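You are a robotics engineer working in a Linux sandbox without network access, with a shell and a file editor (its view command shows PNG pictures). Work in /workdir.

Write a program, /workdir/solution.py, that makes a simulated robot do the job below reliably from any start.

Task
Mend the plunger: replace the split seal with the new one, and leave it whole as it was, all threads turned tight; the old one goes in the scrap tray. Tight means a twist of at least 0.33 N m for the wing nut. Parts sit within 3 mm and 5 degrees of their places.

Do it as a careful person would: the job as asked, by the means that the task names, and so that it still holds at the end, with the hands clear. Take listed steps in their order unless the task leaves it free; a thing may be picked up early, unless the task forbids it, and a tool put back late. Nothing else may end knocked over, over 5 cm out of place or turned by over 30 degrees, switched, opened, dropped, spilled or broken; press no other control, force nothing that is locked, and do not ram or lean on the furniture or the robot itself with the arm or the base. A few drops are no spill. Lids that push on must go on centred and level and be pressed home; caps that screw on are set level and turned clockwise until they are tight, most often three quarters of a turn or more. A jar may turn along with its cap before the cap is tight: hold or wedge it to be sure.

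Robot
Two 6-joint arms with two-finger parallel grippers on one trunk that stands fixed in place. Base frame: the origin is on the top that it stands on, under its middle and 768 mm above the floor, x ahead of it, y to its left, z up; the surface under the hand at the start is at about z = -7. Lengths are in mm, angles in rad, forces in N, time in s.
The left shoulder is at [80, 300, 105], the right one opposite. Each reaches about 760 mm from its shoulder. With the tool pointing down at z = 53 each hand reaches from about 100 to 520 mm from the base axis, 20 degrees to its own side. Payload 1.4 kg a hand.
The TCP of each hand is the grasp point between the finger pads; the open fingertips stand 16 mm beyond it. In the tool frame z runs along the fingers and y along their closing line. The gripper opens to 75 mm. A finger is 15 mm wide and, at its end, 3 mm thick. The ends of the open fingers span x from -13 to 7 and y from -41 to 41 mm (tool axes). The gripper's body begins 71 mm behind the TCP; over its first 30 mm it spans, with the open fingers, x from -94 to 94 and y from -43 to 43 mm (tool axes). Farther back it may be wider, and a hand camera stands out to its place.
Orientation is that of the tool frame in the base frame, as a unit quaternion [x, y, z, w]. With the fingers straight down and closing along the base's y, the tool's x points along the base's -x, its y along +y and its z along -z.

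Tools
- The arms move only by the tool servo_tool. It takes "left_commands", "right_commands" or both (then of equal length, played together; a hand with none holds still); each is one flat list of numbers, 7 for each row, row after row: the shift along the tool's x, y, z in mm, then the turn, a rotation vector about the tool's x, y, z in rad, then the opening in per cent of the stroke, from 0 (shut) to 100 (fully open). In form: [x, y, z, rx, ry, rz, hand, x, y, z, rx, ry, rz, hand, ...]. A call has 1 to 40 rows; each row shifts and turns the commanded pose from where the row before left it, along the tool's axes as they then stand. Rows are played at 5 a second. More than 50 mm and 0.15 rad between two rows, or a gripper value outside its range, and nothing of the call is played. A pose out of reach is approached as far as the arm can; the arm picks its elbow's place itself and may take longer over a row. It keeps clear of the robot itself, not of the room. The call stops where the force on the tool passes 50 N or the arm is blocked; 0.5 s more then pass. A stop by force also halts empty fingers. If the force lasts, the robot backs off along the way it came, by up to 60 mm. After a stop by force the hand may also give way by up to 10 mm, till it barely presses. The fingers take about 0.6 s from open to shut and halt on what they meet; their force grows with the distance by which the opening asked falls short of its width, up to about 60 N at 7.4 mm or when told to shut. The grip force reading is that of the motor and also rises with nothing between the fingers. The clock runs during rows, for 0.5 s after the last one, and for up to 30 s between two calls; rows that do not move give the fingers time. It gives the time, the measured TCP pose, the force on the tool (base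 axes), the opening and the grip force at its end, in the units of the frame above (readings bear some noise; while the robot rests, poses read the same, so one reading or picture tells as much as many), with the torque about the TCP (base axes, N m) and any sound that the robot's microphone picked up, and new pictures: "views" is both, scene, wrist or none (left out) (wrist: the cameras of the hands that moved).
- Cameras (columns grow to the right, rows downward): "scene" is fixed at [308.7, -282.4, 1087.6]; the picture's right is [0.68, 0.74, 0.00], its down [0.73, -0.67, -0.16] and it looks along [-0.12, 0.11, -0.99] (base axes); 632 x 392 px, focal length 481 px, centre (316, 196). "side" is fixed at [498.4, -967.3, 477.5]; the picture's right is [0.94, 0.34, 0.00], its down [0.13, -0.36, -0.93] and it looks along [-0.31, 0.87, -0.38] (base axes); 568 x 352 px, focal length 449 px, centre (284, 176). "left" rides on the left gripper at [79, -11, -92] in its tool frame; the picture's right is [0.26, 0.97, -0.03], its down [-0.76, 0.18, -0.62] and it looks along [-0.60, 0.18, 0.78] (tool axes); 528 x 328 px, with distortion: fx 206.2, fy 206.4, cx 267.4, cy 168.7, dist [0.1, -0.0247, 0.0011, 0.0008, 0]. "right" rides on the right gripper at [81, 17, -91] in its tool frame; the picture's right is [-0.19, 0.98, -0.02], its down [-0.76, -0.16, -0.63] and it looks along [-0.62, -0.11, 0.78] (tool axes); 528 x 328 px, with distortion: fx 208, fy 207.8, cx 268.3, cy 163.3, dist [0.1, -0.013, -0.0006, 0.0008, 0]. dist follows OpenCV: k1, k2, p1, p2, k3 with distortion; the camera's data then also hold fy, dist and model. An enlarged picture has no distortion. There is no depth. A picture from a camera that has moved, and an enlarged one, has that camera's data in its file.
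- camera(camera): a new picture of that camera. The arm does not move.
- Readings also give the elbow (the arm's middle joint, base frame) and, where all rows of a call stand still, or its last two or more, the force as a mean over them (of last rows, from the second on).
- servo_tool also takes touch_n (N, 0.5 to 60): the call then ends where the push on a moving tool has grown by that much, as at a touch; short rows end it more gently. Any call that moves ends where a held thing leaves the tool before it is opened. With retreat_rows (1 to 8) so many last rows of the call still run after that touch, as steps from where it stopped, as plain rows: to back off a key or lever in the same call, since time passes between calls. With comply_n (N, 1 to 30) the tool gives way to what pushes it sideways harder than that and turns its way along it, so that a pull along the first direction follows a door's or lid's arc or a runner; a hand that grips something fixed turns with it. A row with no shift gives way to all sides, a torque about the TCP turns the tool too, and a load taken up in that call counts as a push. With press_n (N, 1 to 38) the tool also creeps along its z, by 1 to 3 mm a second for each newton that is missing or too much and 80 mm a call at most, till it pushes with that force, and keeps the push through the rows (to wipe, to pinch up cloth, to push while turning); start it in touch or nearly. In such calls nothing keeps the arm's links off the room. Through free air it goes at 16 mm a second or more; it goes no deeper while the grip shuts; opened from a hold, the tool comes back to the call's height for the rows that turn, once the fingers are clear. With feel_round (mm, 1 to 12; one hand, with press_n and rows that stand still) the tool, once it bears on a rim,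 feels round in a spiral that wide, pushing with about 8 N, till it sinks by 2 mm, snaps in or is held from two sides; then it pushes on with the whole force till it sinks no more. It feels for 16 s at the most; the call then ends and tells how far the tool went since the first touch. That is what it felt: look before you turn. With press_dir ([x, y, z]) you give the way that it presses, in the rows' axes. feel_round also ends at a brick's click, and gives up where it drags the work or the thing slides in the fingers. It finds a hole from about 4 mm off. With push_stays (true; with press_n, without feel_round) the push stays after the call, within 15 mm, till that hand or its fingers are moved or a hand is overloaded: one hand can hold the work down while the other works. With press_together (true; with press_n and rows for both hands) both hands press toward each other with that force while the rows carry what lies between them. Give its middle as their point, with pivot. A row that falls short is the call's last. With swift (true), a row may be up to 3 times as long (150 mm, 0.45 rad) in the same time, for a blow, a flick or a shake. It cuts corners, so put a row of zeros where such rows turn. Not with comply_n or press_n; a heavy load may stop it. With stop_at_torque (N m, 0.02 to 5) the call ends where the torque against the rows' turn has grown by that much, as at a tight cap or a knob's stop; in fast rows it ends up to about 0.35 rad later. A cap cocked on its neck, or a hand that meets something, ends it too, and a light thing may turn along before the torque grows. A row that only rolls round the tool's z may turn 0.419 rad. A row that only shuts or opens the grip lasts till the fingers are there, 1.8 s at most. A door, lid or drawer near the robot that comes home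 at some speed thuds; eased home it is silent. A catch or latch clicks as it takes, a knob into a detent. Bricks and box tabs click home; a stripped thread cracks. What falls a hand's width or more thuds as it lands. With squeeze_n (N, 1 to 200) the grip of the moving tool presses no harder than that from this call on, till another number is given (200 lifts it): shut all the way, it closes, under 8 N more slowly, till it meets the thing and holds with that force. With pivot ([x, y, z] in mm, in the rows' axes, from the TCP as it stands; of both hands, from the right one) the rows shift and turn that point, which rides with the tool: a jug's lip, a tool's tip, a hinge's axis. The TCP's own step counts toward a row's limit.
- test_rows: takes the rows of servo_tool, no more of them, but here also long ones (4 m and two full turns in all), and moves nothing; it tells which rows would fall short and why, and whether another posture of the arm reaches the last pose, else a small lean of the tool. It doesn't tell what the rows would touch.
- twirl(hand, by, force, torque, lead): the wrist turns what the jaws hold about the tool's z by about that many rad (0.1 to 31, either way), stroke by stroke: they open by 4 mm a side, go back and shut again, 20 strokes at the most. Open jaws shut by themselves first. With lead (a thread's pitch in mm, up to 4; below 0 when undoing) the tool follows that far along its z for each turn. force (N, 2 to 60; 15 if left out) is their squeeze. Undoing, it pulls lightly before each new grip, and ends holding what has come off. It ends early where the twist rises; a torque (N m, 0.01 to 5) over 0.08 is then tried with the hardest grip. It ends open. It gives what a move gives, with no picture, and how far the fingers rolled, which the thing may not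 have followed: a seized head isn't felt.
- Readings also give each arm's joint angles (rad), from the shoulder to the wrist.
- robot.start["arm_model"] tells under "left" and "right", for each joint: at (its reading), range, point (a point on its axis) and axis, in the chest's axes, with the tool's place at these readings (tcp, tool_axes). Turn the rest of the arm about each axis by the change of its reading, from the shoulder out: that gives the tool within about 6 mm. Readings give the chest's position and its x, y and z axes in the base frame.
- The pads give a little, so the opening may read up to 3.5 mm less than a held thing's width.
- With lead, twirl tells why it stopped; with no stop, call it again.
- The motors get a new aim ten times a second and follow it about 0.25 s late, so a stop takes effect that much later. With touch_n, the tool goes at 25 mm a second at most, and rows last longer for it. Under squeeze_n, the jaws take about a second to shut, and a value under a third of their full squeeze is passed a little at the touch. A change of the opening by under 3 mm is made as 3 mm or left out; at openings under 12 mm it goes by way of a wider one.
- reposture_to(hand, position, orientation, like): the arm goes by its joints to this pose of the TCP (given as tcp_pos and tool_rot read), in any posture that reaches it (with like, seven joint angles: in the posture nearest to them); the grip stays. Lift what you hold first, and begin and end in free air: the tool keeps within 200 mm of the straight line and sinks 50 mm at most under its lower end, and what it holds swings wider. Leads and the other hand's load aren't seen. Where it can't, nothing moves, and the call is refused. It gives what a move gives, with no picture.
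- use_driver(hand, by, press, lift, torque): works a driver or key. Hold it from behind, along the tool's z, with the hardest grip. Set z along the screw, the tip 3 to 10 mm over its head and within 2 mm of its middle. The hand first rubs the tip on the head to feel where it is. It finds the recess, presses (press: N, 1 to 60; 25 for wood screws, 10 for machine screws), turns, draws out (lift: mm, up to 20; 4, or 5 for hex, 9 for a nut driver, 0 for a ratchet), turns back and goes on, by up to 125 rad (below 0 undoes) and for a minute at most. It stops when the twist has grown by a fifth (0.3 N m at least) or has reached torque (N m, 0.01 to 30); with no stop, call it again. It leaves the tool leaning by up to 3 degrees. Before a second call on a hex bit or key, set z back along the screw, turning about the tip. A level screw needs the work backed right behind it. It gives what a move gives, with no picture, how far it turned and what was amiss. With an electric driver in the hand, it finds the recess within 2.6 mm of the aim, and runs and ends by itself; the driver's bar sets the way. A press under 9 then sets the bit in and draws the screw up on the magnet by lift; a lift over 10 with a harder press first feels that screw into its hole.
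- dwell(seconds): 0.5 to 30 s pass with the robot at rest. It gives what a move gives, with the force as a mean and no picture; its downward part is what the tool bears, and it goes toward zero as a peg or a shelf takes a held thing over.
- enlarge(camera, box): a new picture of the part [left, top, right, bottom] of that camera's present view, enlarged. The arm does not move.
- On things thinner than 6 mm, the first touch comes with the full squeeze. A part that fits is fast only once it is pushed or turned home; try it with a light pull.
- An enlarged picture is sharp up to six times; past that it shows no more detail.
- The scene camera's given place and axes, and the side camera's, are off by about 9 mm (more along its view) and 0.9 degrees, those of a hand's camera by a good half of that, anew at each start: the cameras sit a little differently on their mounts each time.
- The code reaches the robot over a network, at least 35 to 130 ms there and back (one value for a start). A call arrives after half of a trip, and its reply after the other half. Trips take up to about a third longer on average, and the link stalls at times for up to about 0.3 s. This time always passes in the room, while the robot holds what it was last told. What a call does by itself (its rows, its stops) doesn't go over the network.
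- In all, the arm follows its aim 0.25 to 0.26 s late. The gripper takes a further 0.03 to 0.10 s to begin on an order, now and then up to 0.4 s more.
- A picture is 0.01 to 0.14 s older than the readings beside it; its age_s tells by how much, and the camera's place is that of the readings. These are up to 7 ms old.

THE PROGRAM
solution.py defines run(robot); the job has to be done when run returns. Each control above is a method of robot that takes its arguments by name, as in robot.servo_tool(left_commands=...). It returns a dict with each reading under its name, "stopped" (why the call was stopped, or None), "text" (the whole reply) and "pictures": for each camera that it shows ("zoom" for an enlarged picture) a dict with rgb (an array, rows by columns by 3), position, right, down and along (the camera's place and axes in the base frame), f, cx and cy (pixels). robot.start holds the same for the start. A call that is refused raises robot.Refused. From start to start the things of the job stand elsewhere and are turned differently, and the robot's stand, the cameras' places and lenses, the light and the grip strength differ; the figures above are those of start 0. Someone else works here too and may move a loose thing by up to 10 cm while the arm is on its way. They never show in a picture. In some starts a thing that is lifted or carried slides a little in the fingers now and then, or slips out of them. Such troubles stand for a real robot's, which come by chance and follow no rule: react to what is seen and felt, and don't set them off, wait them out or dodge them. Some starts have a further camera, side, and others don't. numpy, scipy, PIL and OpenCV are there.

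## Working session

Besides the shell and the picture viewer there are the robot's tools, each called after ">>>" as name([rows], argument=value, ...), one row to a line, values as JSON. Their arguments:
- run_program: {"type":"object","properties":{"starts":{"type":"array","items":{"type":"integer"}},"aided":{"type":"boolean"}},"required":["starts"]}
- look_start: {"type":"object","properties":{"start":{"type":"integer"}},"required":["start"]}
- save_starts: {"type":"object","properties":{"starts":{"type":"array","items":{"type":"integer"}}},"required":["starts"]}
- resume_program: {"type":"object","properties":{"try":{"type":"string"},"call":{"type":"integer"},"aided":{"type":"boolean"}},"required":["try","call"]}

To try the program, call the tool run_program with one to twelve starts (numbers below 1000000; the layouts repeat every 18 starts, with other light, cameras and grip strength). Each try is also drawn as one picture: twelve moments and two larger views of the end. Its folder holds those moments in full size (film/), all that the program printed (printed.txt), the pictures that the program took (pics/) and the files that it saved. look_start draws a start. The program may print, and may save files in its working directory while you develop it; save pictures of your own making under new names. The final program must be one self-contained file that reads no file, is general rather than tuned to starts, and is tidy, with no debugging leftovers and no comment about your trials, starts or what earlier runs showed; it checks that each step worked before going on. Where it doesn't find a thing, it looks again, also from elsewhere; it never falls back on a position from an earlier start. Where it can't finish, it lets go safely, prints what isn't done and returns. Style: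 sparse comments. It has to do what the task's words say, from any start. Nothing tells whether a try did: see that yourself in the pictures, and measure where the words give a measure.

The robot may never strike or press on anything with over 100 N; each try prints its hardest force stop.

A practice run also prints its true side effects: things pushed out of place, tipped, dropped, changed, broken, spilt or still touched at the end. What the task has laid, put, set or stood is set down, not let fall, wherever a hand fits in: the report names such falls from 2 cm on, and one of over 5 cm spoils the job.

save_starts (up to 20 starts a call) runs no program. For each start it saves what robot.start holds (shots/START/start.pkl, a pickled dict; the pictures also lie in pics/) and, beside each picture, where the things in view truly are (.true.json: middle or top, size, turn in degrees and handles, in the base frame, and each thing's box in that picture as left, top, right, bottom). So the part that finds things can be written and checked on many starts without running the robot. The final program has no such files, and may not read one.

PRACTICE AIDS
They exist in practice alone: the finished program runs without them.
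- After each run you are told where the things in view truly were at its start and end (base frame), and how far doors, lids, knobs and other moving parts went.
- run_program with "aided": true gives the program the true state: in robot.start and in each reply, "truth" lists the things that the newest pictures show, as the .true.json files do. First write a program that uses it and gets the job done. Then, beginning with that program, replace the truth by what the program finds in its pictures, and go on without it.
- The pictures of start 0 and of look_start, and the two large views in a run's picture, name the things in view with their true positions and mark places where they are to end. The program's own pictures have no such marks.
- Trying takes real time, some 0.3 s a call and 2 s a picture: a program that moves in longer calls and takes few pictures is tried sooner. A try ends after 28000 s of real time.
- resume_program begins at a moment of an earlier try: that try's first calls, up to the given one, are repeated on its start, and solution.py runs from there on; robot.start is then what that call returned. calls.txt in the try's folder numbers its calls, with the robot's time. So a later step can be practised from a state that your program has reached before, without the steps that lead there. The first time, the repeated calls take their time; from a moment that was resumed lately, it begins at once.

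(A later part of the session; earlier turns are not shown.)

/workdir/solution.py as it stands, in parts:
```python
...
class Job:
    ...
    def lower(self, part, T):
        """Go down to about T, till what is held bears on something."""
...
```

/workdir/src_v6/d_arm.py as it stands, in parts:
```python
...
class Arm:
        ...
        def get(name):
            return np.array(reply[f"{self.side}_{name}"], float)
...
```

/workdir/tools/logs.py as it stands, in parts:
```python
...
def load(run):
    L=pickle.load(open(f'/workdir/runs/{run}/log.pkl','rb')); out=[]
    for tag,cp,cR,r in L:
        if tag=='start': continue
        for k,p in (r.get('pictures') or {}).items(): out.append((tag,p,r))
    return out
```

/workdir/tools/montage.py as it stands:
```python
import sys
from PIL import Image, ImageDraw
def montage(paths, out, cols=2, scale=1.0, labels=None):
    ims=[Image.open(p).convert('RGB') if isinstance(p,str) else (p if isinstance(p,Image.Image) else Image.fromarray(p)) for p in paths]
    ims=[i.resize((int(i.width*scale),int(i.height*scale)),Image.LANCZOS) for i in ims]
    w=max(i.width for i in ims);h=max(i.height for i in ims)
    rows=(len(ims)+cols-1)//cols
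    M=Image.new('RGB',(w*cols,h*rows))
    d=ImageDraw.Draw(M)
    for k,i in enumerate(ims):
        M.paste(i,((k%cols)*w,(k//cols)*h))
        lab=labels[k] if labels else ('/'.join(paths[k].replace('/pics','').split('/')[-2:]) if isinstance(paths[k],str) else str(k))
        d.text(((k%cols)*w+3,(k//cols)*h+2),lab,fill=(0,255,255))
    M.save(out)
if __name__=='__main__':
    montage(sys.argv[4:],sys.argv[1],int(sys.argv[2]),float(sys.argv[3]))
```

```bash
cd /workdir && grep -n "^class \|^def \|^# ---" solution.py | sed -n 45,200p && sed -n '/^class Job/,$p' solution.py | head -420
```

```text
548:class Arm:
675:# ---------------------------------------------------------------- what is known about the bench
680:class Solid:
691:class Part:
710:class Bench:
782:# ---------------------------------------------------------------- the scene camera
793:def zoom(robot, camera, eye, points=None, pad=0.0, screens=()):
807:def blur(image, sigma):
811:def disc(radius):
815:def peaks(image, least, apart):
821:def find_leaflet(view, level):
862:def find_tray(view, p, sizes):
880:def tilts(*angles):
886:def stands_alone(view, hull):
894:class Eye:
976:class Scene(Eye):
1107:# ---------------------------------------------------------------- getting about
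1113:class Planner:
1216:# ---------------------------------------------------------------- the working hand's camera
1218:class HandCamera(Eye):
1412:# ---------------------------------------------------------------- the job
1421:class Job:
2046:def run(robot):
class Job:
    def __init__(self, robot):
        self.robot, self.bench = robot, Bench(robot)
        self.scene = Scene(robot, self.bench)
        self.planner = Planner(self.bench, self.scene)
        self.arm = self.camera = None
        self.wish = self.grip_width = 0.0

    # ------------------------------------------------------------ finding things

    def survey(self):
        """Find the plunger, the tray and the new seal from above, moving the arms out of the view as needed."""
        bench, scene = self.bench, self.scene
        for attempt in range(7):
            if bench.tray is None:
                scene.find_tray()
            if bench.W is None:
                scene.find_plunger()
            if bench.W is not None and bench.new.place == LOST:
                scene.find_new_seal()
            if attempt and bench.tray is not None and bench.new.place != LOST:
                break
            middle = scene.middle if bench.W is None else bench.W[:3, 3]
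            hidden = scene.whole.hidden if attempt < 4 else scene.latest
            unseen = scene.whole.ground(bench.level)[::4, ::4][hidden[::4, ::4]]
            unseen = unseen[np.linalg.norm(unseen - middle, axis=1) < 260 + 40 * attempt]
            arms = sorted(bench.arms, key=lambda arm: arm.radius(middle))[::-1 if attempt % 3 == 2 else 1]
            if len(unseen) and any(self.planner.stand_aside(arm, unseen, scene.eye, 20) for arm in arms[:attempt + 1]):
                scene.refresh()
        if bench.W is None or bench.tray is None:
            raise Trouble("the plunger or the scrap tray is nowhere to be seen")

    def calibrate(self):
        bench, planner = self.bench, self.planner
        self.arm = arm = bench.arm = min(bench.arms, key=lambda arm: arm.radius(bench.W[:3, 3]))
        self.camera, arm.opening = HandCamera(self.robot, bench), STROKE
        self.make_room(bench.W[:3, 3])
        inward = unit((arm.foot - bench.W[:3, 3]) * [1, 1, 0])
        for wish in (0, 75, -75, 0, 40, -40, 90, -90):
            before, known = bench.W, len(self.camera.looks)
            back = 0 if known else np.clip(arm.radius(bench.W[:3, 3]) - 170, 0, 40)
            tips = bench.W[:3, 3] + back * inward + (121 * bench.size[2] + 7 if known else HIGH) * Z
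            options = [(arm.upright(tips, roll), 15 * abs(roll / DEG - wish)) for roll in ROLLS]
            planner.travel(arm, planner.choose(arm, options, skip=["plunger"]), ["plunger"] if known else [])
            if self.camera.study():
                self.scene.align(bench.W @ inv(before))
            if len(self.camera.looks) == 4:
                return
        raise Trouble("the hand camera cannot make the plunger out")

    def make_room(self, place):
        for arm in self.bench.arms:
            if arm is not self.arm:
                self.planner.stand_aside(arm, place[None], pose(place + 1000 * Z), 150)

    def uncover(self, places):
        for arm in sorted(self.bench.arms, key=lambda arm: arm is self.arm):
            self.planner.stand_aside(arm, places, self.scene.eye, 30)

    def seek(self, part):
        """Look for a lost part on the post, from above, and with the hand's camera from round about."""
        arm, bench = self.arm, self.bench
        if part.place != LOST:
            return
        if not len(part.trail):
            part.lose(*bench.W[:3, 3] + rings((120, 0)))
        trail, arm.opening = part.trail + bench.level * Z, STROKE
        if np.linalg.norm(trail - bench.W[:3, 3], axis=1).min() < 45:
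            part.put(POST, pose(STUD_TOP * bench.size * Z))
            self.over_post(self.wish)
            if self.camera.inspect(part)[1]:
                return
            part.place = LOST
        unseen = np.vstack(trail[:, None] + rings((30, 0), (80, 0), (150, 0), (230, 0), count=7))
        for _ in range(3):
            if len(unseen):
                self.uncover(unseen)
                view = self.scene.bench_view()
                if self.scene.search(view, part, 330):
                    return
                unseen = unseen[view.sample(view.hidden, unseen[None])[0] > 0]
        for k, aside in enumerate(rings((90, 0), count=6) @ rot(self.wish * Z)):
            place = trail[k * len(trail) // 6] + aside
            options = [(arm.upright(place + height * Z, roll), height) for roll in ROLLS[::2] for height in (110, HIGH)]
            with contextlib.suppress(Trouble):
                self.planner.travel(arm, self.planner.choose(arm, options, worst=1500))
                if self.camera.search(self.camera.bench_view(), part, 260):
                    return
        raise Trouble(f"the {part.name} is nowhere to be seen")

    # ------------------------------------------------------------ taking things

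    def grasp(self, part, T, roll):
        """The tool's pose for a part that stands at T."""
        return self.arm.upright(T[:3, 3] + part.grip * self.bench.size * Z, roll)

    def wing_roll(self, near):
        """The roll nearest to this one that puts the pads beside the nut's wings."""
        T = self.bench.pose(self.bench.nut)
        return near + wrap(heading(T) - self.arm.chain.bearing(T[:3, 3]) - near, np.pi)

    def spans(self, part):
        return -6 < self.arm.width - part.width * self.bench.size[0] < 2.5

    def close_on(self, part, squeeze=SQUEEZE, anyhow=False):
        self.arm.trail.clear()
        self.arm.jaws(0, squeeze_n=squeeze)
        self.grip_width = self.arm.width
        if not (self.arm.width > 5 if anyhow else self.spans(part)):
            raise Trouble(f"the fingers missed the {part.name}")

    def let_go(self, part):
        """Open clear of the nut's wings, but not against the wall of the seal around the follower."""
        width = {self.bench.nut: 60, self.bench.follower: 37}.get(part, 72)
        self.arm.jaws(min(width * self.bench.size[0], STROKE))

    def rise(self, by, step=6.0):
        return self.arm.move(nudge(self.arm.goal, by * Z), step)

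    def lag(self):
        return (self.arm.T - self.arm.goal)[2, 3]

    def still_holds(self, part):
        if self.arm.width < self.grip_width - 2.5:
            raise Trouble(f"the {part.name} has slipped")

    def confirm(self, part):
        self.still_holds(part)
        if not self.camera.check_grip(part):
            raise Trouble(f"the {part.name} is not in the fingers as it should be")

    def sits_right(self, part):
        """Whether the held part is upright in the hand, and taken where it should be."""
        limit = {self.bench.nut: 7, self.bench.old: 32}.get(part, 13) * DEG
        return self.spans(part) and slope(pose(R=DOWN) @ part.T) < limit

    def over_post(self, wish):
        """Bring the empty hand to just above the plunger."""
        arm, bench = self.arm, self.bench
        tips = bench.W[:3, 3] + (bench.crown() + 8) * Z
        near = norm((apply(arm.T, TIP * Z) - tips)[:2]) < 12
        if near:
            self.rise(max(tips[2] - apply(arm.goal, TIP * Z)[2], 0))
        arm.opening = STROKE
        options = [(arm.upright(tips, roll), 3 * abs(roll - wish) / DEG) for roll in ROLLS]
        self.planner.travel(arm, self.planner.choose(arm, options, (-45, 0, 15), ["plunger"]), ["plunger"] * near)

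    def visit(self, part, wish):
        """Look at a part on the post from just above. Returns the plunger's pose as seen from there."""
        self.over_post(wish)
        return self.look_at(part)

    def look_at(self, part):
        W, there = self.camera.inspect(part)
        if not there:
            part.lose(W[:3, 3])
            raise Trouble(f"the {part.name} is not on the plunger")
        return W

    def take(self, part):
        """Get a part into the hand, from wherever it is."""
        self.seek(part)
        if part.place == LYING:
            self.pick_up(part)
        elif part.place == POST and part is self.bench.nut:
            self.unscrew()
        elif part.place == POST:
            self.grip_on_post(part, self.visit(part, self.wish))
            if part is self.bench.follower:
                self.rise(22, 0.3)  # slowly, as it sits tight in the seal
            self.lift_off(part)

    def take_upright(self, part):
        for _ in range(5):
            self.take(part)
            if self.sits_right(part):
                return
            self.park(part)
        raise Trouble(f"the {part.name} cannot be stood up")

    def grip_on_post(self, part, W):
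        arm = self.arm
        arm.jaws(min(part.width * self.bench.size[0] + (16 if part.shape is SEAL else 9) + 30 * slope(part.T), STROKE))
        arm.settle(self.grasp(part, W @ part.T, arm.roll(arm.goal)))
        self.close_on(part)
        part.put(HELD, inv(arm.T) @ W @ part.T)

    def lift_off(self, part):
        bench = self.bench
        clear = bench.level + STUD_TOP * bench.size[2] + 4
        for _ in range(3):
            self.still_holds(part)
            self.rise(min(clear + 8 - bench.floor(part, bench.pose(part)), 45 + self.lag()), 3)
            self.confirm(part)
            if bench.floor(part, bench.pose(part)) > clear:
                return
        self.rise(self.lag())
        part.put(POST, inv(bench.W) @ bench.pose(part))
        raise Trouble(f"the {part.name} does not come off")

    def grasps(self, part):
        """Tool poses that take a lying part, with costs. A hand that leans along a tipped part can stand it up."""
        arm, bench, T = self.arm, self.bench, part.T
        tipped = slope(T) > TIPPED
        turns = np.arange(0, 360, 12) * DEG + np.arctan2(-T[2, 0], T[2, 1])
        if part is bench.nut:
            turns = np.array([0, 180] if tipped and abs(T[2, 0]) < 0.6 else [90, 270]) * DEG
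        point = apply(T, (part.widest * bench.size if tipped else part.grip * bench.size + TIP - PAD) * Z)
        floor, options = bench.floor(part, T), []
        lines = rot(turns[:, None] * Z) @ X @ T[:3, :3].T
        for line in unit(lines[np.abs(lines[:, 2]) < (0.8 if part is bench.nut else 0.15)] * [1, 1, 0]):
            for lean in np.arange(-48, 49, 4 if tipped else 12) * DEG:
                tool = pose(point, rot(lean * line) @ np.c_[np.cross(Z, line), line, -Z]) @ pose(-PAD)
                clearance = lowest(tool, arm.opening)[0] - floor
                tool = nudge(tool, -Z * (clearance if tipped and part is bench.nut else min(clearance - 1, 0)))
                if lowest(arm.eased(tool), arm.opening)[1] > floor + 7:
                    tilt = slope(pose(R=DOWN) @ inv(tool) @ T)
                    options.append((tool, (15 * tilt + abs(arm.roll(tool) - self.wish)) / DEG))
        plunger, around = bench.plunger(bench.W, bench.at(POST)), point + rings((20, 0))
        return [(tool, cost + 1500 * np.mean(~in_sight(around, nudge(tool, 30 * Z) @ arm.mount, plunger)))
                for tool, cost in options]

    def lookout(self, part, T):
        """The tool pose T, raised till the fingertips are clear of a lying part."""
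        return self.arm.eased(nudge(T, (self.bench.hull(part, part.T)[:, 2].max() + 20 - apply(T, TIP * Z)[2]) * Z))

    def draw_in(self, seal):
        """Slide a seal from the tray's wall to its middle, with the fingertips in its cup."""
        arm, bench = self.arm, self.bench
        arm.opening = STROKE
        options = [(self.grasp(seal, nudge(seal.T, 40 * Z), roll), 3 * abs(roll - self.wish) / DEG) for roll in ROLLS]
        self.planner.travel(arm, self.planner.choose(arm, options, (-35, 0), [seal.name, "tray"]))
        self.camera.sight(seal)
        T, shift = self.grasp(seal, nudge(seal.T, 4 * Z), arm.roll(arm.goal)), (bench.tray - seal.T)[:2, 3]
        arm.jaws(14)
        arm.move(nudge(T, 20 * Z))
        arm.settle(T, 1.5)
        arm.move(nudge(T, shift + 10 * unit(shift)), 3)
        seal.T = nudge(seal.T, shift)
        self.rise(35)

    def pick_up(self, part):
        arm, bench = self.arm, self.bench
        self.make_room(part.T[:3, 3])
        off_middle = (2 * np.abs(inv(bench.tray) @ part.T)[:2, 3] / bench.tray_size).max()
        if part.shape is SEAL and slope(part.T) < TIPPED and 0.25 < off_middle < 1:
            self.draw_in(part)
        for look in range(5):
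            tipped = slope(part.T) > TIPPED
            arm.opening = min((np.ptp(part.hull[:, 0]) if tipped else part.width + 4) * bench.size[0] + 14, STROKE)
            options = [(T, cost + 3 * bool(look) * norm(gap(arm.T, T)[3:]) / DEG) for T, cost in self.grasps(part)]
            T = self.planner.choose(arm, options, (0, 30), [part.name])
            lookout = self.lookout(part, T)
            way = gap(arm.T, lookout)
            if look and norm(way[:3]) < 15 and norm(way[3:]) < 20 * DEG:
                break
            self.planner.travel(arm, lookout)
            self.camera.sight(part)
        else:
            raise Trouble(f"the {part.name} does not lie still")
        arm.move(nudge(lookout, -12 * Z))
        arm.settle(T)
        self.close_on(part, anyhow=tipped)
        part.put(HELD, inv(arm.T) @ part.T)
        self.rise(25)
        self.confirm(part)

    # ------------------------------------------------------------ putting things down

    def holding_poses(self, part, place, lean=np.pi):
        """Tool poses that hold a part at a place, as upright as that much lean makes it, with a cost for the roll."""
        hanging = self.arm.upright(place) @ part.T
        turn = swing(hanging[:3, 2], Z)
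        R = rot(unit(turn) * min(norm(turn), lean)) @ hanging[:3, :3]
        return [(self.bench.resting(part, place, rot(Z * roll) @ R) @ inv(part.T), abs(roll - self.wish) / DEG)
                for roll in ROLLS]

    def best_lean(self, part):
        """The most that the hand can lean over the bench without leaving the held part in the balance."""
        tilt = slope(pose(R=DOWN) @ part.T)
        balance = np.arctan2(part.hull[0, 0] * self.bench.size[0], part.height / 2 * self.bench.size[2])
        for lean in np.arange(60, -1, -3) * DEG:
            T, _ = self.holding_poses(part, self.arm.foot + 300 * X, lean)[0]
            if lowest(T, self.arm.width + 12)[1] > 7 and not balance - 3 * DEG < tilt - lean < 85 * DEG:
                break
        return lean

    def lower(self, part, T):
        """Go down to about T, till what is held bears on something."""
        arm = self.arm
        self.still_holds(part)
        stop = arm.move(nudge(T, 7 * Z), 6)
        if not stop:
            arm.settle(nudge(T, 7 * Z), 2)
        for depth in (3, 7, 11, 15, 20, 26):
            before = arm.T[2, 3]
            stop = stop or arm.move(nudge(T, -depth * Z), 2.5)
            self.still_holds(part)
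            if stop:
                raise Trouble(f"the hand was stopped ({stop})")
            if before - arm.T[2, 3] < 1 and self.lag() > 4:
                self.rise(self.lag() + 1)
                return
        raise Trouble("nothing is there to set it on")

    def release(self, part, T):
        """Set the held part down at about T and look at it. Returns the view."""
        arm, bench = self.arm, self.bench
        self.lower(part, arm.eased(T))
        T = bench.pose(part)
        place = np.r_[bench.middle(part, T)[:2], bench.floor(part, T)]
        part.put(LYING, T)
        arm.jaws(min(arm.width + 12, STROKE))
        down, up = arm.goal, self.lookout(part, arm.goal)
        arm.move(up, 6)
        if slope(T) < 75 * DEG:
            part.T = bench.resting(part, place, levelled(T))
        if part.shape is SEAL and self.camera.recognise(part, part.T)[1] < FOUND:
            arm.move(nudge(down, -18 * Z), 4)  # strips off a seal that sticks to a finger
            arm.move(up, 6)
        return self.camera.sight(part)

    def park(self, part):
        """Set the held part down on a bare piece of the bench."""
        arm, bench, planner = self.arm, self.bench, self.planner
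        lean = self.best_lean(part)
        # a part that stays tipped is easiest to stand up well out, with its top towards the arm
        nearest = 310 if slope(pose(R=DOWN) @ part.T) - lean > 60 * DEG else 190
        places = np.array([arm.foot + [r * np.cos(a), r * np.sin(a), bench.level]
                           for r in range(nearest, 421, 20) for a in np.arange(-100, 101, 4) * DEG])
        room = np.min([self.scene.room(places)] + [solid.distance(places + 8 * Z) for solid in bench.solids()], axis=0)
        costs = (0.3 * np.maximum(95 - room, 0) ** 2 + 0.5 * np.linalg.norm(places - bench.W[:3, 3], axis=1)
                 + np.abs(np.linalg.norm(places - arm.foot, axis=1) - 270))
        options = [(T, cost + costs[k] + 600 * (T @ part.T)[:3, 2] @ unit(places[k] - arm.foot))
                   for k in np.argsort(costs)[:36:3] if room[k] > 35
                   for T, cost in self.holding_poses(part, places[k], lean)[1::3]]
        T = planner.choose(arm, options, (0, 30))
        planner.travel(arm, nudge(T, 25 * Z))
        self.release(part, T)

    def over_tray(self, part, height, skip):
        arm, bench = self.arm, self.bench
        long_side = bench.tray[:3, np.argmax(bench.tray_size)]
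        options = [(T, cost + 150 * (1 - abs(T[:3, 1] @ long_side))
                    + 5 * len(skip) * norm(gap(arm.T, arm.eased(T))[3:]) / DEG)
                   for T, cost in self.holding_poses(part, bench.tray[:3, 3] + 3 * Z, 8 * DEG)]
        T = self.planner.choose(arm, options, (0, 55), ["tray"])
        self.planner.travel(arm, nudge(T, height * Z), skip)
        return T

    def scrap(self, part):
        bench = self.bench
        for _ in range(4):
            place = bench.tray[:3, 3]
            self.make_room(place)
            self.over_tray(part, 70, [])
            if not self.camera.sight_tray():
                self.uncover(place + rings((40, 0), (110, 0), (170, 0)))
                self.scene.refresh()
                self.scene.find_tray()
            elif norm(bench.tray[:3, 3] - place) < 25:
                break
        else:
            raise Trouble("the scrap tray is not where it was")
        view = self.release(part, self.over_tray(part, 48, ["tray"]))
        around = np.r_[bench.middle(part, part.T)[:2], bench.floor(part, part.T)] + rings((35, 0), count=36) * bench.size
        around = around[in_sight(around, view.eye, [bench.body(part, part.T), *view.screens])]
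        if slope(part.T) > 15 * DEG or np.median(view.sample(view.tones[..., 1], around[None])) < 0.17:
            raise Trouble(f"the {part.name} does not lie in the tray")

    # ------------------------------------------------------------ the post and its thread

    def centre_over_stud(self, part, wish):
        """Hold a part level just above the stud. Returns the plunger's pose as seen from there."""
        arm, bench = self.arm, self.bench
        top = (STUD_TOP * bench.size + (3 if part is bench.nut else 7)) * Z
        options = [(T, (2 * abs(wrap(arm.roll(T) - wish)) + 40 * norm(gap(T, arm.eased(T))[3:])) / DEG)
                   for T, _ in self.holding_poses(part, apply(bench.W, top))]
        T = self.planner.choose(arm, options, (part.seat * bench.size[2] - top[2], 5), ["plunger"])
        self.planner.travel(arm, nudge(T, 7 * Z))
        for _ in range(4):
            self.still_holds(part)
            W, there = self.camera.inspect(part)
            if not (there and self.sits_right(part)):
                raise Trouble(f"the {part.name} is not in the fingers as it should be")
            now = bench.pose(part)
            wanted = pose(apply(W, top), levelled(now)[:3, :3])
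            miss = gap(now, wanted)
            arm.settle(wanted @ inv(part.T), 0.5)
            if norm(miss[:2]) < 2.5 and norm(miss[3:]) < 4 * DEG:
                self.still_holds(part)
                return W
        raise Trouble(f"the {part.name} cannot be centred")

    def wipe_seal_off(self, push):
        """Draw the follower up the stud while pushing it sideways, so that the seal under it is peeled off."""
        arm, bench, follower = self.arm, self.bench, self.bench.follower
        cone = apply(self.centre_over_stud(follower, self.wish), 85 * bench.size * Z)
        self.rise(cone[2] - bench.pose(follower)[2, 3], 3)
        self.still_holds(follower)
        centred, side = nudge(arm.goal, self.lag() * Z), push * unit(arm.goal[:3, 1] * [1, 1, 0])
        bench.old.put(POST, pose(85 * bench.size * Z))
        arm.move(nudge(about(cone, 8 * DEG * unit(np.cross(side, Z))) @ centred, side), 3)
        self.rise(18 * bench.size[2], 0.5)
        arm.move(nudge(centred, 18 * bench.size * Z), 3)
        self.lift_off(follower)

    def push_home(self, part, W):
        """Push the held part down the post till it stops on its seat."""
        arm, bench = self.arm, self.bench
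        seat = (W @ bench.seat(part))[2, 3]
        stop = self.rise(seat - bench.pose(part)[2, 3] - 3, 3)
        while not stop and self.lag() < 42:
            self.still_holds(part)
            before = arm.T[2, 3]
            stop = self.rise(-6, 3)
            above = bench.pose(part)[2, 3] - seat
            if above < -2 or (above < 1 and before - arm.T[2, 3] < 0.8):
                break
        part.put(POST, nudge(bench.seat(part), max(bench.pose(part)[2, 3] - seat, 0) * Z))
```

```bash
cd /workdir && sed -n '/    def push_home/,$p' solution.py | tail -n +14; ls runs/042_start2020/pics | head -8
```

```text
        self.rise(max(self.lag() - (10 if part is bench.new else 3), 0))
        self.let_go(part)

    def twist(self, roll, lift=0.0, rate=0.13, **options):
        """Roll the hand about the stud. With the nut in its grip it follows the thread, pulling by lift."""
        arm, bench, nut = self.arm, self.bench, self.bench.nut
        first, before = arm.roll(arm.goal), arm.roll(arm.T)
        lead = PITCH * bench.size[2] / (2 * np.pi) * (arm.opening == 0)
        axis = bench.W @ pose(nut.T[2, 3] * Z)
        rolls = np.linspace(first, roll, int(abs(roll - first) / rate) + 2)[1:]
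        stop = arm.follow([arm.eased(self.grasp(nut, nudge(axis, (lift + lead * (r - before)) * Z), r)) for r in rolls],
                          **options)
        if lead:
            turned = arm.roll(arm.T) - before
            nut.T = nudge(nut.T, [0, 0, lead * turned, 0, 0, turned])
            self.still_holds(nut)
        return stop

    def grip_nut(self, start, squeeze):
        """With the open hand about the nut, go back to near a stroke's start and take the nut by its hub."""
        arm, bench, nut = self.arm, self.bench, self.bench.nut
        near = start - np.sign(start) * 70 * DEG
        self.twist(self.wing_roll(near))
        W = self.look_at(nut)
        if abs(self.wing_roll(near) - arm.roll(arm.goal)) > 20 * DEG:
            self.twist(self.wing_roll(near))
            W = bench.W
        arm.settle(self.grasp(nut, W @ pose(nut.T[2, 3] * Z), self.wing_roll(near)), 1)
        self.close_on(nut, squeeze)

    def comes_off(self, pull):
        """Pull lightly on the gripped nut. True, with the nut in the hand, if no thread holds it."""
        arm, nut = self.arm, self.bench.nut
        before, goal = arm.T, nudge(arm.goal, self.lag() * Z)
        arm.move(nudge(goal, pull * Z), 5)
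        if (arm.T - before)[2, 3] > 2 + pull / 12:
            nut.put(HELD, inv(before) @ self.bench.pose(nut))
        else:
            arm.move(goal)
        return nut.place == HELD

    def unscrew(self):
        bench, nut = self.bench, self.bench.nut
        self.visit(nut, self.wish)
        first = nut.T[2, 3]
        for stroke in range(28):
            self.grip_nut(-HALF_STROKE, 60 if stroke < 2 else SQUEEZE)
            idle = max((stroke - 2) * PITCH * bench.size[2] / 2 - (nut.T[2, 3] - first), 0)
            self.twist(HALF_STROKE, 1.5)
            if (nut.T[2, 3] > (STUD_TOP - 8) * bench.size[2] or idle > 1) and self.comes_off(min(8 + 6 * idle, 25)):
                self.lift_off(nut)
                return
            self.let_go(nut)
        raise Trouble("the wing nut does not come off")

    def start_thread(self):
        arm, bench, nut = self.arm, self.bench, self.bench.nut
        W = self.centre_over_stud(nut, 105 * DEG - abs(self.wish) / 2)
        self.rise(-11, 2)
        arm.follow([arm.eased(nudge(arm.goal, aside)) for aside in rings((2, 0), (3.5, 0), (1.5, 0), (0, 0))[:37]])
        self.still_holds(nut)
        goal, foot = nudge(arm.goal, (self.lag() - 4) * Z), bench.pose(nut)[:3, 3]
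        turns = np.linspace(0, -HALF_STROKE - arm.roll(goal), 30)[1:]
        arm.follow([arm.eased(about(foot, a * Z) @ goal) for a in turns], stop_at_torque=0.3)
        nut.put(POST, inv(W) @ bench.pose(nut))
        if self.comes_off(8):
            raise Trouble("the wing nut has not caught the thread")
        self.rise(self.lag() - 1)
        self.let_go(nut)

    def run_down(self):
        """Screw the nut down stroke by stroke. True once it is tight."""
        arm, bench, nut = self.arm, self.bench, self.bench.nut
        running, heights = [0.0], []
        while len(heights) < 7 or heights[-1] < heights[-7] - 1.2:
            self.grip_nut(HALF_STROKE, 60)
            heights.append(gap(bench.seat(nut), nut.T)[2])
            stop = self.twist(-HALF_STROKE, -1.5, 0.13 if heights[-1] > 1.6 else 0.04, stop_at_torque=0.3)
            tight = stop and self.tighten(np.median(running))
            if not stop:
                running.append(arm.torque[2])
            self.let_go(nut)
            if tight:
                return True
        return False

    def tighten(self, running):
        """Turn on in small steps. True once the nut bears the tightening torque beyond the running one."""
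        arm, torques = self.arm, [0.0]
        while arm.roll(arm.goal) > -HALF_STROKE - 22 * DEG and np.mean(torques[-2:]) < TIGHT:
            self.twist(arm.roll(arm.goal) - (1.2 if torques[-1] > 0.25 else 2.5) * DEG, -1)
            torques.append(arm.torque[2] - running)
        self.twist(arm.roll(arm.T) - 0.5 * DEG)
        return np.mean(torques[-2:]) >= TIGHT

    # ------------------------------------------------------------ the steps

    def set_aside(self, part):
        self.take(part)
        pushes = [-46, 40, -33, 26]
        while part is self.bench.follower and self.camera.seal_clings():
            if not pushes:
                raise Trouble("the split seal does not come off the follower")
            self.wipe_seal_off(pushes.pop())
        self.park(part)
        if part is self.bench.follower and self.camera.seal_clings():
            raise Trouble("the follower still stands in the split seal")

    def discard(self, part):
        self.take_upright(part)
        self.scrap(part)

    def fit_on(self, part):
        for pushes in range(4):
            self.seek(part)
            if part.place == POST:
                W = self.visit(part, self.arm.roll(self.arm.goal))
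                short = gap(self.bench.seat(part), part.T)[2]
                if pushes and short < 3 and slope(part.T) < 5 * DEG:
                    return
                if short < 9 and slope(part.T) < 7 * DEG:
                    self.grip_on_post(part, W)
                    self.push_home(part, W)
                    continue
            self.take_upright(part)
            self.push_home(part, self.centre_over_stud(part, self.wish))
        raise Trouble(f"the {part.name} is not on its seat")

    def put_back(self, follower):
        seal = self.bench.new
        self.seek(seal)
        if seal.place != POST:
            if follower.place != LYING:
                self.set_aside(follower)
            self.fit_on(seal)
        self.fit_on(follower)
        self.look_at(seal)

    def screw_on(self, nut):
        bench = self.bench
        self.seek(nut)
        if nut.place == POST:
            self.visit(nut, self.wish)
        if nut.place != POST or nut.T[2, 3] > (STUD_TOP - 1.2) * bench.size[2] or slope(nut.T) > 7 * DEG:
            self.take_upright(nut)
            self.start_thread()
        tight = self.run_down()
        self.visit(nut, self.wish)
        if gap(bench.seat(nut), nut.T)[2] > 2.5:
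            self.unscrew()
            raise Trouble("the wing nut does not go down to its seat")
        if not tight:
            raise Trouble("the wing nut does not get tight")

    def withdraw(self):
        bench = self.bench
        self.planner.stand_aside(self.arm, bench.W[None, :3, 3], nudge(bench.W, 1000 * Z), 90)

    def recover(self):
        """After a step has gone wrong: find out what is still in the hand, and get the hand clear."""
        arm, bench = self.arm, self.bench
        if len(bench.at(HELD)) > 1:
            bench.old.put(POST, bench.seat(bench.old))
        arm.move(arm.T, 5)
        width = np.inf
        while bench.at(HELD) and arm.width < width - 0.3:
            width = arm.width
            arm.jaws(0)
        tips = apply(arm.T, TIP * Z)
        at_post = norm((tips - bench.W[:3, 3])[:2]) < 45
        top = bench.level + (STUD_TOP * bench.size[2] if at_post else 30)
        for part in bench.at(HELD):
            if arm.width < 1.5 or (arm.width < self.grip_width - 2.5 and tips[2] < top + 2):
                part.lose(*arm.trail)
        self.grip_width = arm.width
        if not bench.at(HELD) and not arm.opening and arm.width > 1.5:
            arm.jaws(min(arm.width + 9, STROKE))
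        self.rise(max(top + 32 - tips[2], 0), 4)
        for part in bench.at(HELD):
            if not self.camera.check_grip(part):
                self.park(part)

    def attempt(self, step, *parts):
        """Do a step, trying again with the hand turned otherwise. Returns the last trouble if no try works."""
        last = None
        for wish in (0, 0, 45, -45, 20, 90, -90, -20):
            self.wish = wish * DEG
            try:
                if last and self.arm:
                    self.recover()
                step(*parts)
                return None
            except (Trouble, self.robot.Refused, ValueError, IndexError, cv2.error) as trouble:
                last = trouble
        return last

    def give_up(self):
        """Set down what is in the hand, and withdraw."""
        self.recover()
        for part in self.bench.at(HELD):
            self.park(part)
            self.rise(50)
        self.withdraw()


def run(robot):
    job = Job(robot)
    bench = job.bench
    steps = [("find the plunger and the scrap tray", job.survey),
             ("measure the plunger", job.calibrate),
             ("find the new seal", job.seek, bench.new),
             ("take the wing nut off", job.set_aside, bench.nut),
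             ("take the follower off", job.set_aside, bench.follower),
             ("put the split seal in the scrap tray", job.discard, bench.old),
             ("fit the new seal", job.fit_on, bench.new),
             ("put the follower back", job.put_back, bench.follower),
             ("screw the wing nut tight", job.screw_on, bench.nut),
             ("withdraw the hand", job.withdraw)]
    for k, (_, *step) in enumerate(steps):
        trouble = job.attempt(*step)
        if trouble:
            if job.arm:
                job.attempt(job.give_up)
            print(f"Gave up, because {trouble}. Not done: {', '.join(left[0] for left in steps[k:])}.")
            return
    print("The plunger is mended.")
000_left.json
000_left.png
000_right.json
000_right.png
000_scene.json
000_scene.png
000_side.json
000_side.png
```

```bash
cd /workdir && python - <<'E'
import glob, json, os, numpy as np
for d in sorted(glob.glob('runs/04[23]_start*')):
    s=''
    for f in sorted(glob.glob(d+'/pics/*zoom*.json')):
        j=json.load(open(f))
        p=j.get('position') or j.get('camera',{}).get('position')
        s+='S' if p[2]>600 else ('D' if p[2]>420 or abs(p[1])>750 else 'h')
    print(d[-4:],len(s),s)
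E
```

```text
2012 69 SSSSShhhhhhhhhhhhhhhhhhhhhhhhhhhhhhhhhhhhhhhhhhhhhhhhhhhhhhhhhhhhhhhh
2013 67 SSSSShhhhhhhhhhhhhhhhhhhhhhhhhhhhhhhhhhhhhhhhhhhhhhhhhhhhhhhhhhhhhh
2014 67 SSSShhhhhhhhhhhhhhhhhhhhhhhhhhhhhhhhhhhhhhhhhhhhhhhhhhhhhhhhhhhhhhh
2015 57 SSSSShhhhhhhhhhhhhhhhhhhhhhhhhhhhhhhhhhhhhhhhhhhhhhhhhhhh
2016 68 SSSSSSShhhhhhhhhhhhhhhhhhhhhhhhhhhhhhhhhhhhhhhhhhhhhhhhhhhhhhhhhhhhh
2017 61 SSSSShhhhhhhhhhhhhhhhhhhhhhhhhhhhhhhhhhhhhhhhhhhhhhhhhhhhhhhh
2018 72 SSSSShhhhhhhhhhhhhhhhhhhhhhhhhhhhhhhhhhhhhhhhhhhhhhhhhhhhhhhhhhhhhhhhhhh
2019 75 SSSSShhhhhhhhhhhhhhhhhhhhhhhhhhhhhhhhhhhhhhhhSShhhSShhhhhhhhhhhhhhhhhhhhhhh
2020 70 ShSSSShhhhhhhhhhhhhhhhhhhhhhhhhhhhhhhhhhhhhhhhhhhhhhhhhhhhhhhhhhhhhhhh
2021 61 SSSSShhhhhhhhhhhhhhhhhhhhhhhhhhhhhhhhhhhhhhhhhhhhhhhhhhhhhhhh
2022 61 SSSShhhhhhhhhhhhhhhhhhhhhhhhhhhhhhhhhhhhSShhhhhhhhhhhhhhhhhhh
2023 60 SSSSShhhhhhhhhhhhhhhhhhhhhhhhhhhhhhhhhhhhhhhhhhhhhhhhhhhhhhh
2024 60 SSSSSShhhhhhhhhhhhhhhhhhhhhhhhhhhhhhhhhhhhhhhhhhhhhhhhhhhhhh
2025 64 SSSSSShhhhhhhhhhhhhhhhhhhhhhhhhhhhhhhhhhhhhhhhhhhhhhhhhhhhhhhhhh
2026 64 SSSSShhhhhhhhhhhhhhhhhhhhhhhhhhhhhhhhhhhhhhhhhhhhhhhhhhhhhhhhhhh
2027 64 SSSSShhhhhhhhhhhhhhhhhhhhhhhhhhhhhhhhhhhhhhhhhhhhhhhhhhhhhhhhhhh
2028 67 SSSSShhhhhhhhhhhhhhhhhhhhhhhhhhhhhhhhhhhhhhhhhhhhhhhhhhhhhhhhhhhhhh
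2029 62 SSSSShhhhhhhhhhhhhhhhhhhhhhhhhhhhhhhhhhhhhhhhhhhhhhhhhhhhhhhhh
2030 69 SSSSShhhhhhhhhhhhhhhhhhhhhhhhhhhhhhhhhhhhhhhhhhhhhhhhhhhhhhhhhhhhhhhh
2031 67 SSSSShhhhhhhhhhhhhhhhhhhhhhhhhhhhhhhhhhhhhhhhhhhhhhhhhhhhhhhhhhhhhh
2032 61 SSSSShhhhhhhhhhhhhhhhhhhhhhhhhhhhhhhhhhhhhhhhhhhhhhhhhhhhhhhh
2033 63 SSSSShhhhhhhhhhhhhhhhhhhhhhhhhhhhhhhhSShhhhhhhhhhhhhhhhhhhhhhhh
2034 68 SSSSSSShhhhhhhhhhhhhhhhhhhhhhhhhhhhhhhhhhhhhhhhhhhhhhhhhhhhhhhhhhhhh
2035 61 SSSSShhhhhhhhhhhhhhhhhhhhhhhhhhhhhhhhhhhhhhhhhhhhhhhhhhhhhhhh
```

```bash
cd /workdir && python tools/montage.py /tmp/m19.png 4 0.6 $(ls runs/042_start2019/pics/*zoom*.png | sed -n 41,56p) && python tools/montage.py /tmp/m22.png 4 0.6 $(ls runs/042_start2022/pics/*zoom*.png | sed -n 34,45p) && python tools/montage.py /tmp/m33.png 4 0.6 $(ls runs/043_start2033/pics/*zoom*.png | sed -n 31,42p)
```

```text
(no output)
```

View /tmp/m19.png

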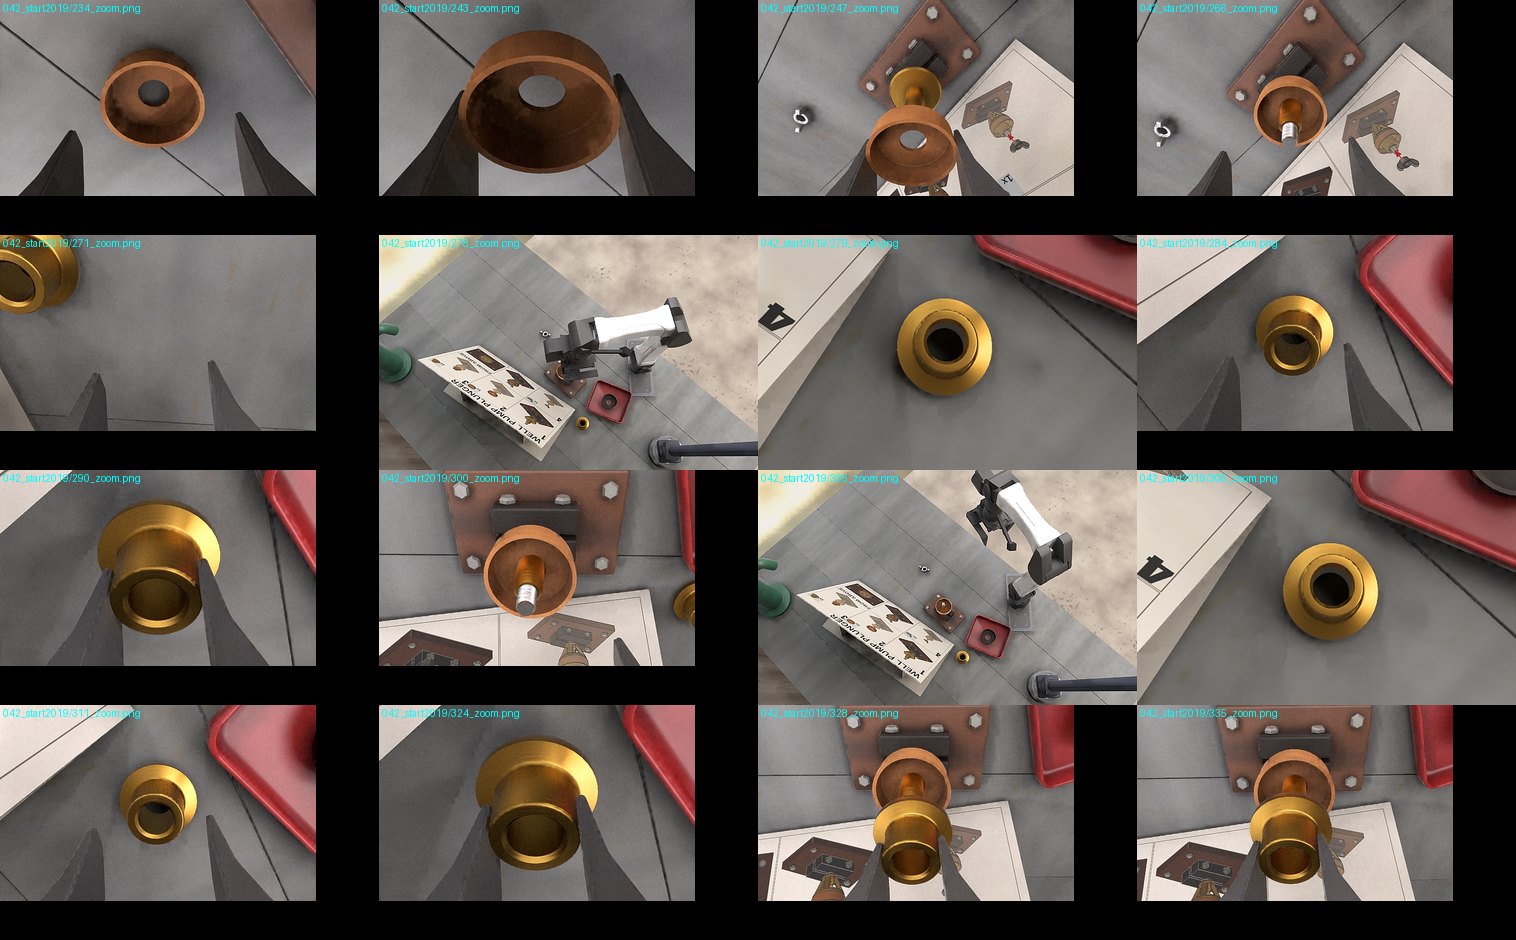

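View /tmp/m22.png

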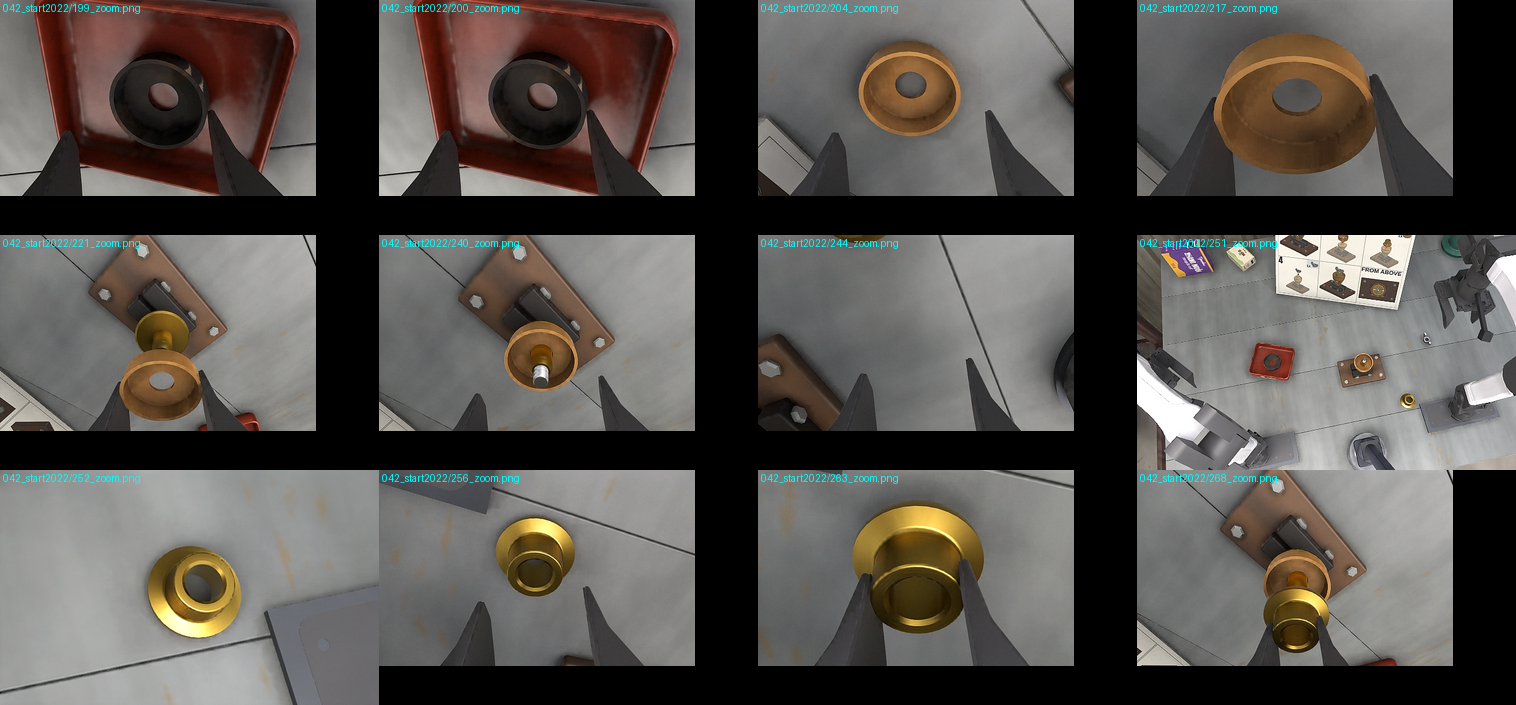

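View /tmp/m33.png

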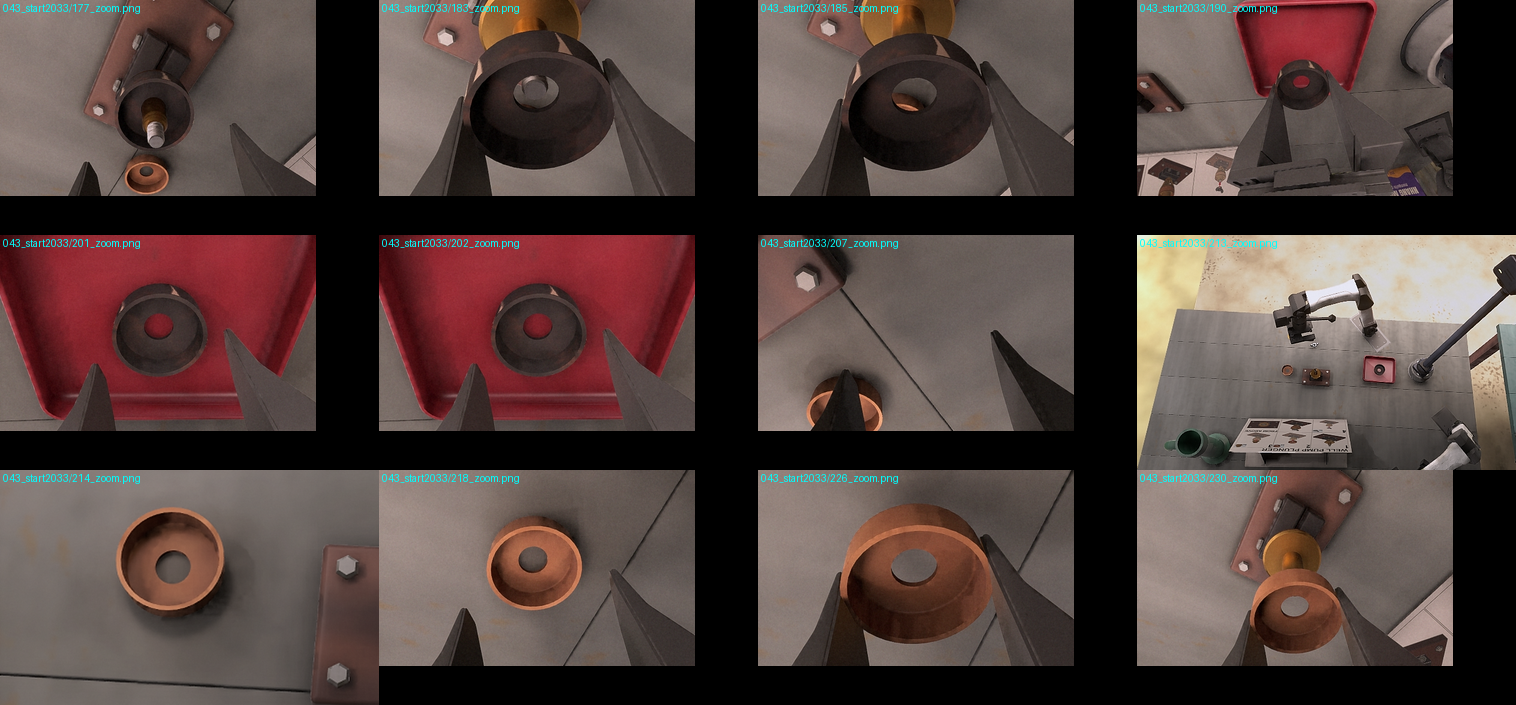

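```bash
cd /workdir && python - <<'E'
import glob, json, os, numpy as np
for d in sorted(glob.glob('runs/04[23]_start*')):
    s=''
    for f in sorted(glob.glob(d+'/pics/*zoom*.json')):
        j=json.load(open(f)); p=j['position']; ff=j.get('f') or j.get('focal')
        if p[2]>600: s+='S'; continue
        c='g' if ff>600 else ('w' if ff<250 else 'p')
        s+= c.upper() if p[2]<175 else c
    print(d[-4:],s, s.lower().count('g'))
E
cmp solution.py runs/043_start2035/solution.py && cmp solution.py final_v6.py.txt && echo same
```

```text
2012 SSSSSpppgpgpgpppppppppppppppppgPpggPGpgwPPPGppPGpppPGpppppppppppppppp 11
2013 SSSSSpppgpgpgpppppppppppppgPpggPGpggwPPPGppPGppppPGpppppppppppppppp 12
2014 SSSSpppgpgpgppppppppppppgPpggpggpggPGpgwPPPGpppPGppppPGpppppppppppp 15
2015 SSSSSpppgpgpgppppppppppgPpgpPGppwPPPGppPGpppPGppppppppppp 9
2016 SSSSSSSpppppppppppppppppppppgPpppPPpppwPPPPppPPpppPGpppppppppppppppp 2
2017 SSSSSpppgpgpgppppppppppgPpgpPGpppwPPPPppPGpppPGpppppppppppppp 8
2018 SSSSSpppgpgpgpppppppppppppppppgPpgpPGpgpwPPPPpppPGpppPGppppppppppppppppp 9
2019 SSSSSpppgppppppppppppppppppgPpgpPGpppwPPPPppPSSPGpSSPGppppPGppppppppppppppp 7
2020 SpSSSSpppgpgpgppppppppppppppppgPpggPGpgwPPPGppPGppppPGpppppppppppppppp 11
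2021 SSSSSppppppppppppppppppppgPpgpPGpppwPPPPppPGpppPGpppppppppppp 5
2022 SSSSpppgpgpgppppppppppgPpggPGpggwPPPGppPSSPGpppPGpppppppppppp 12
2023 SSSSSpppgpgpgpppppppppgPpggpggPGpgwPPPGppPGpppPGpppppppppppp 13
2024 SSSSSSpppgpgpgppppppppppgPpggPGpggwPPPGppPGpppPGpppppppppppp 12
2025 SSSSSSpppgpgpgpppppppppppppgPpgpPGpggwPPPGppPGpppPGppppppppppppp 11
2026 SSSSSpppgpgpgppppppppppppgPpgpPGppwPPPPppPGppppPGppppppppppppppp 8
2027 SSSSSpppgpgpgpppppppppppgPpgpPGpgwPPPGPPPGppPGpppPGppppppppppppp 11
2028 SSSSSpppgpgpgpppppppppppppppgPpggPGpggwPPPGppPGpppPGppppppppppppppp 12
2029 SSSSSpppgpgpgppppppppppppgPpggPGpgwPPPGppPGpppPGpppppppppppppp 11
2030 SSSSSpppgpgpgpppppppppppppppppgPpggPGpgwPPPGppPGpppPGpppppppppppppppp 11
2031 SSSSSpppgpgpgpppppppppppppgPpggPGpggwPPPGppPGppppPGpppppppppppppppp 12
2032 SSSSSpppgpgpgppppppppppppgPpgpPGppwPPPPppPGpppPGppppppppppppp 8
2033 SSSSSpppgpgpgppppppppppgPpggPGpggwPPPSSPGppPGpppPGppppppppppppp 12
2034 SSSSSSSpppppppppppppppppppppgPpgpPPpppWPPPPppPGpppPGpppppppppppppppp 4
2035 SSSSSpppgpgpgppppppppppgPpgpPGpppwPPPPppPGpppPGpppppppppppppp 8
same
```

```bash
cd /workdir && python tools/montage.py /tmp/mx.png 6 0.45 $(ls runs/043_start2027/pics/*zoom*.png | sed -n 38,43p) $(ls runs/042_start2014/pics/*zoom*.png | sed -n 27,38p) $(ls runs/042_start2023/pics/*zoom*.png | sed -n 26,31p)
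```

```text
(no output)
```

View /tmp/mx.png

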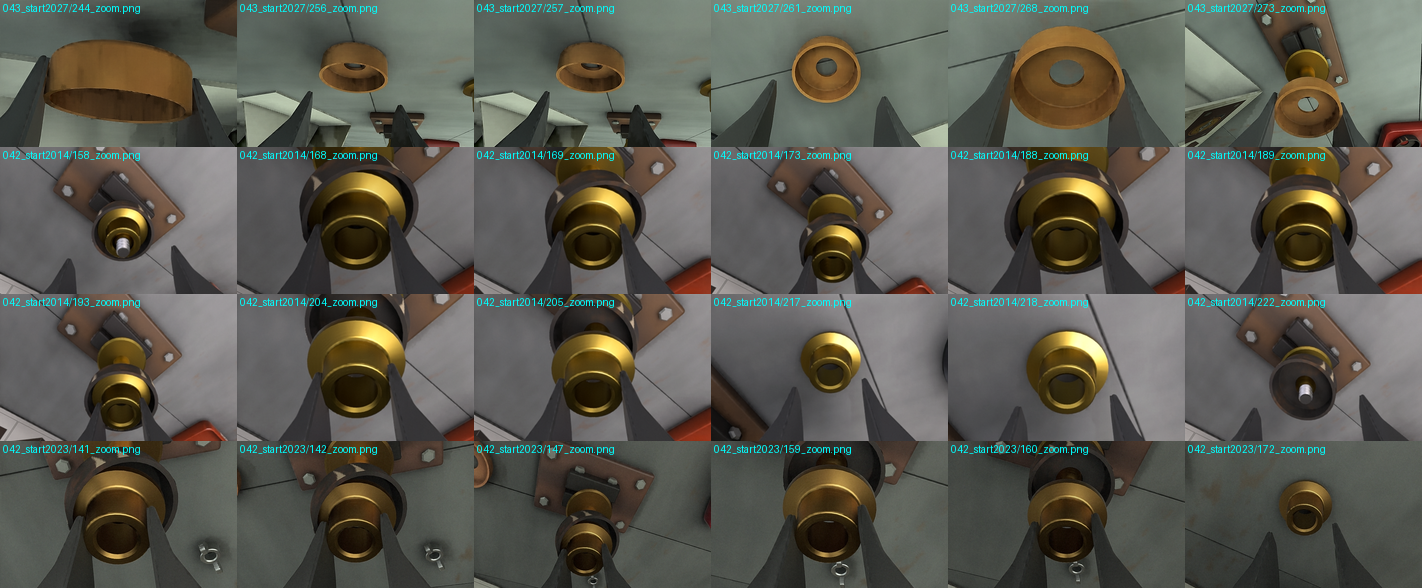

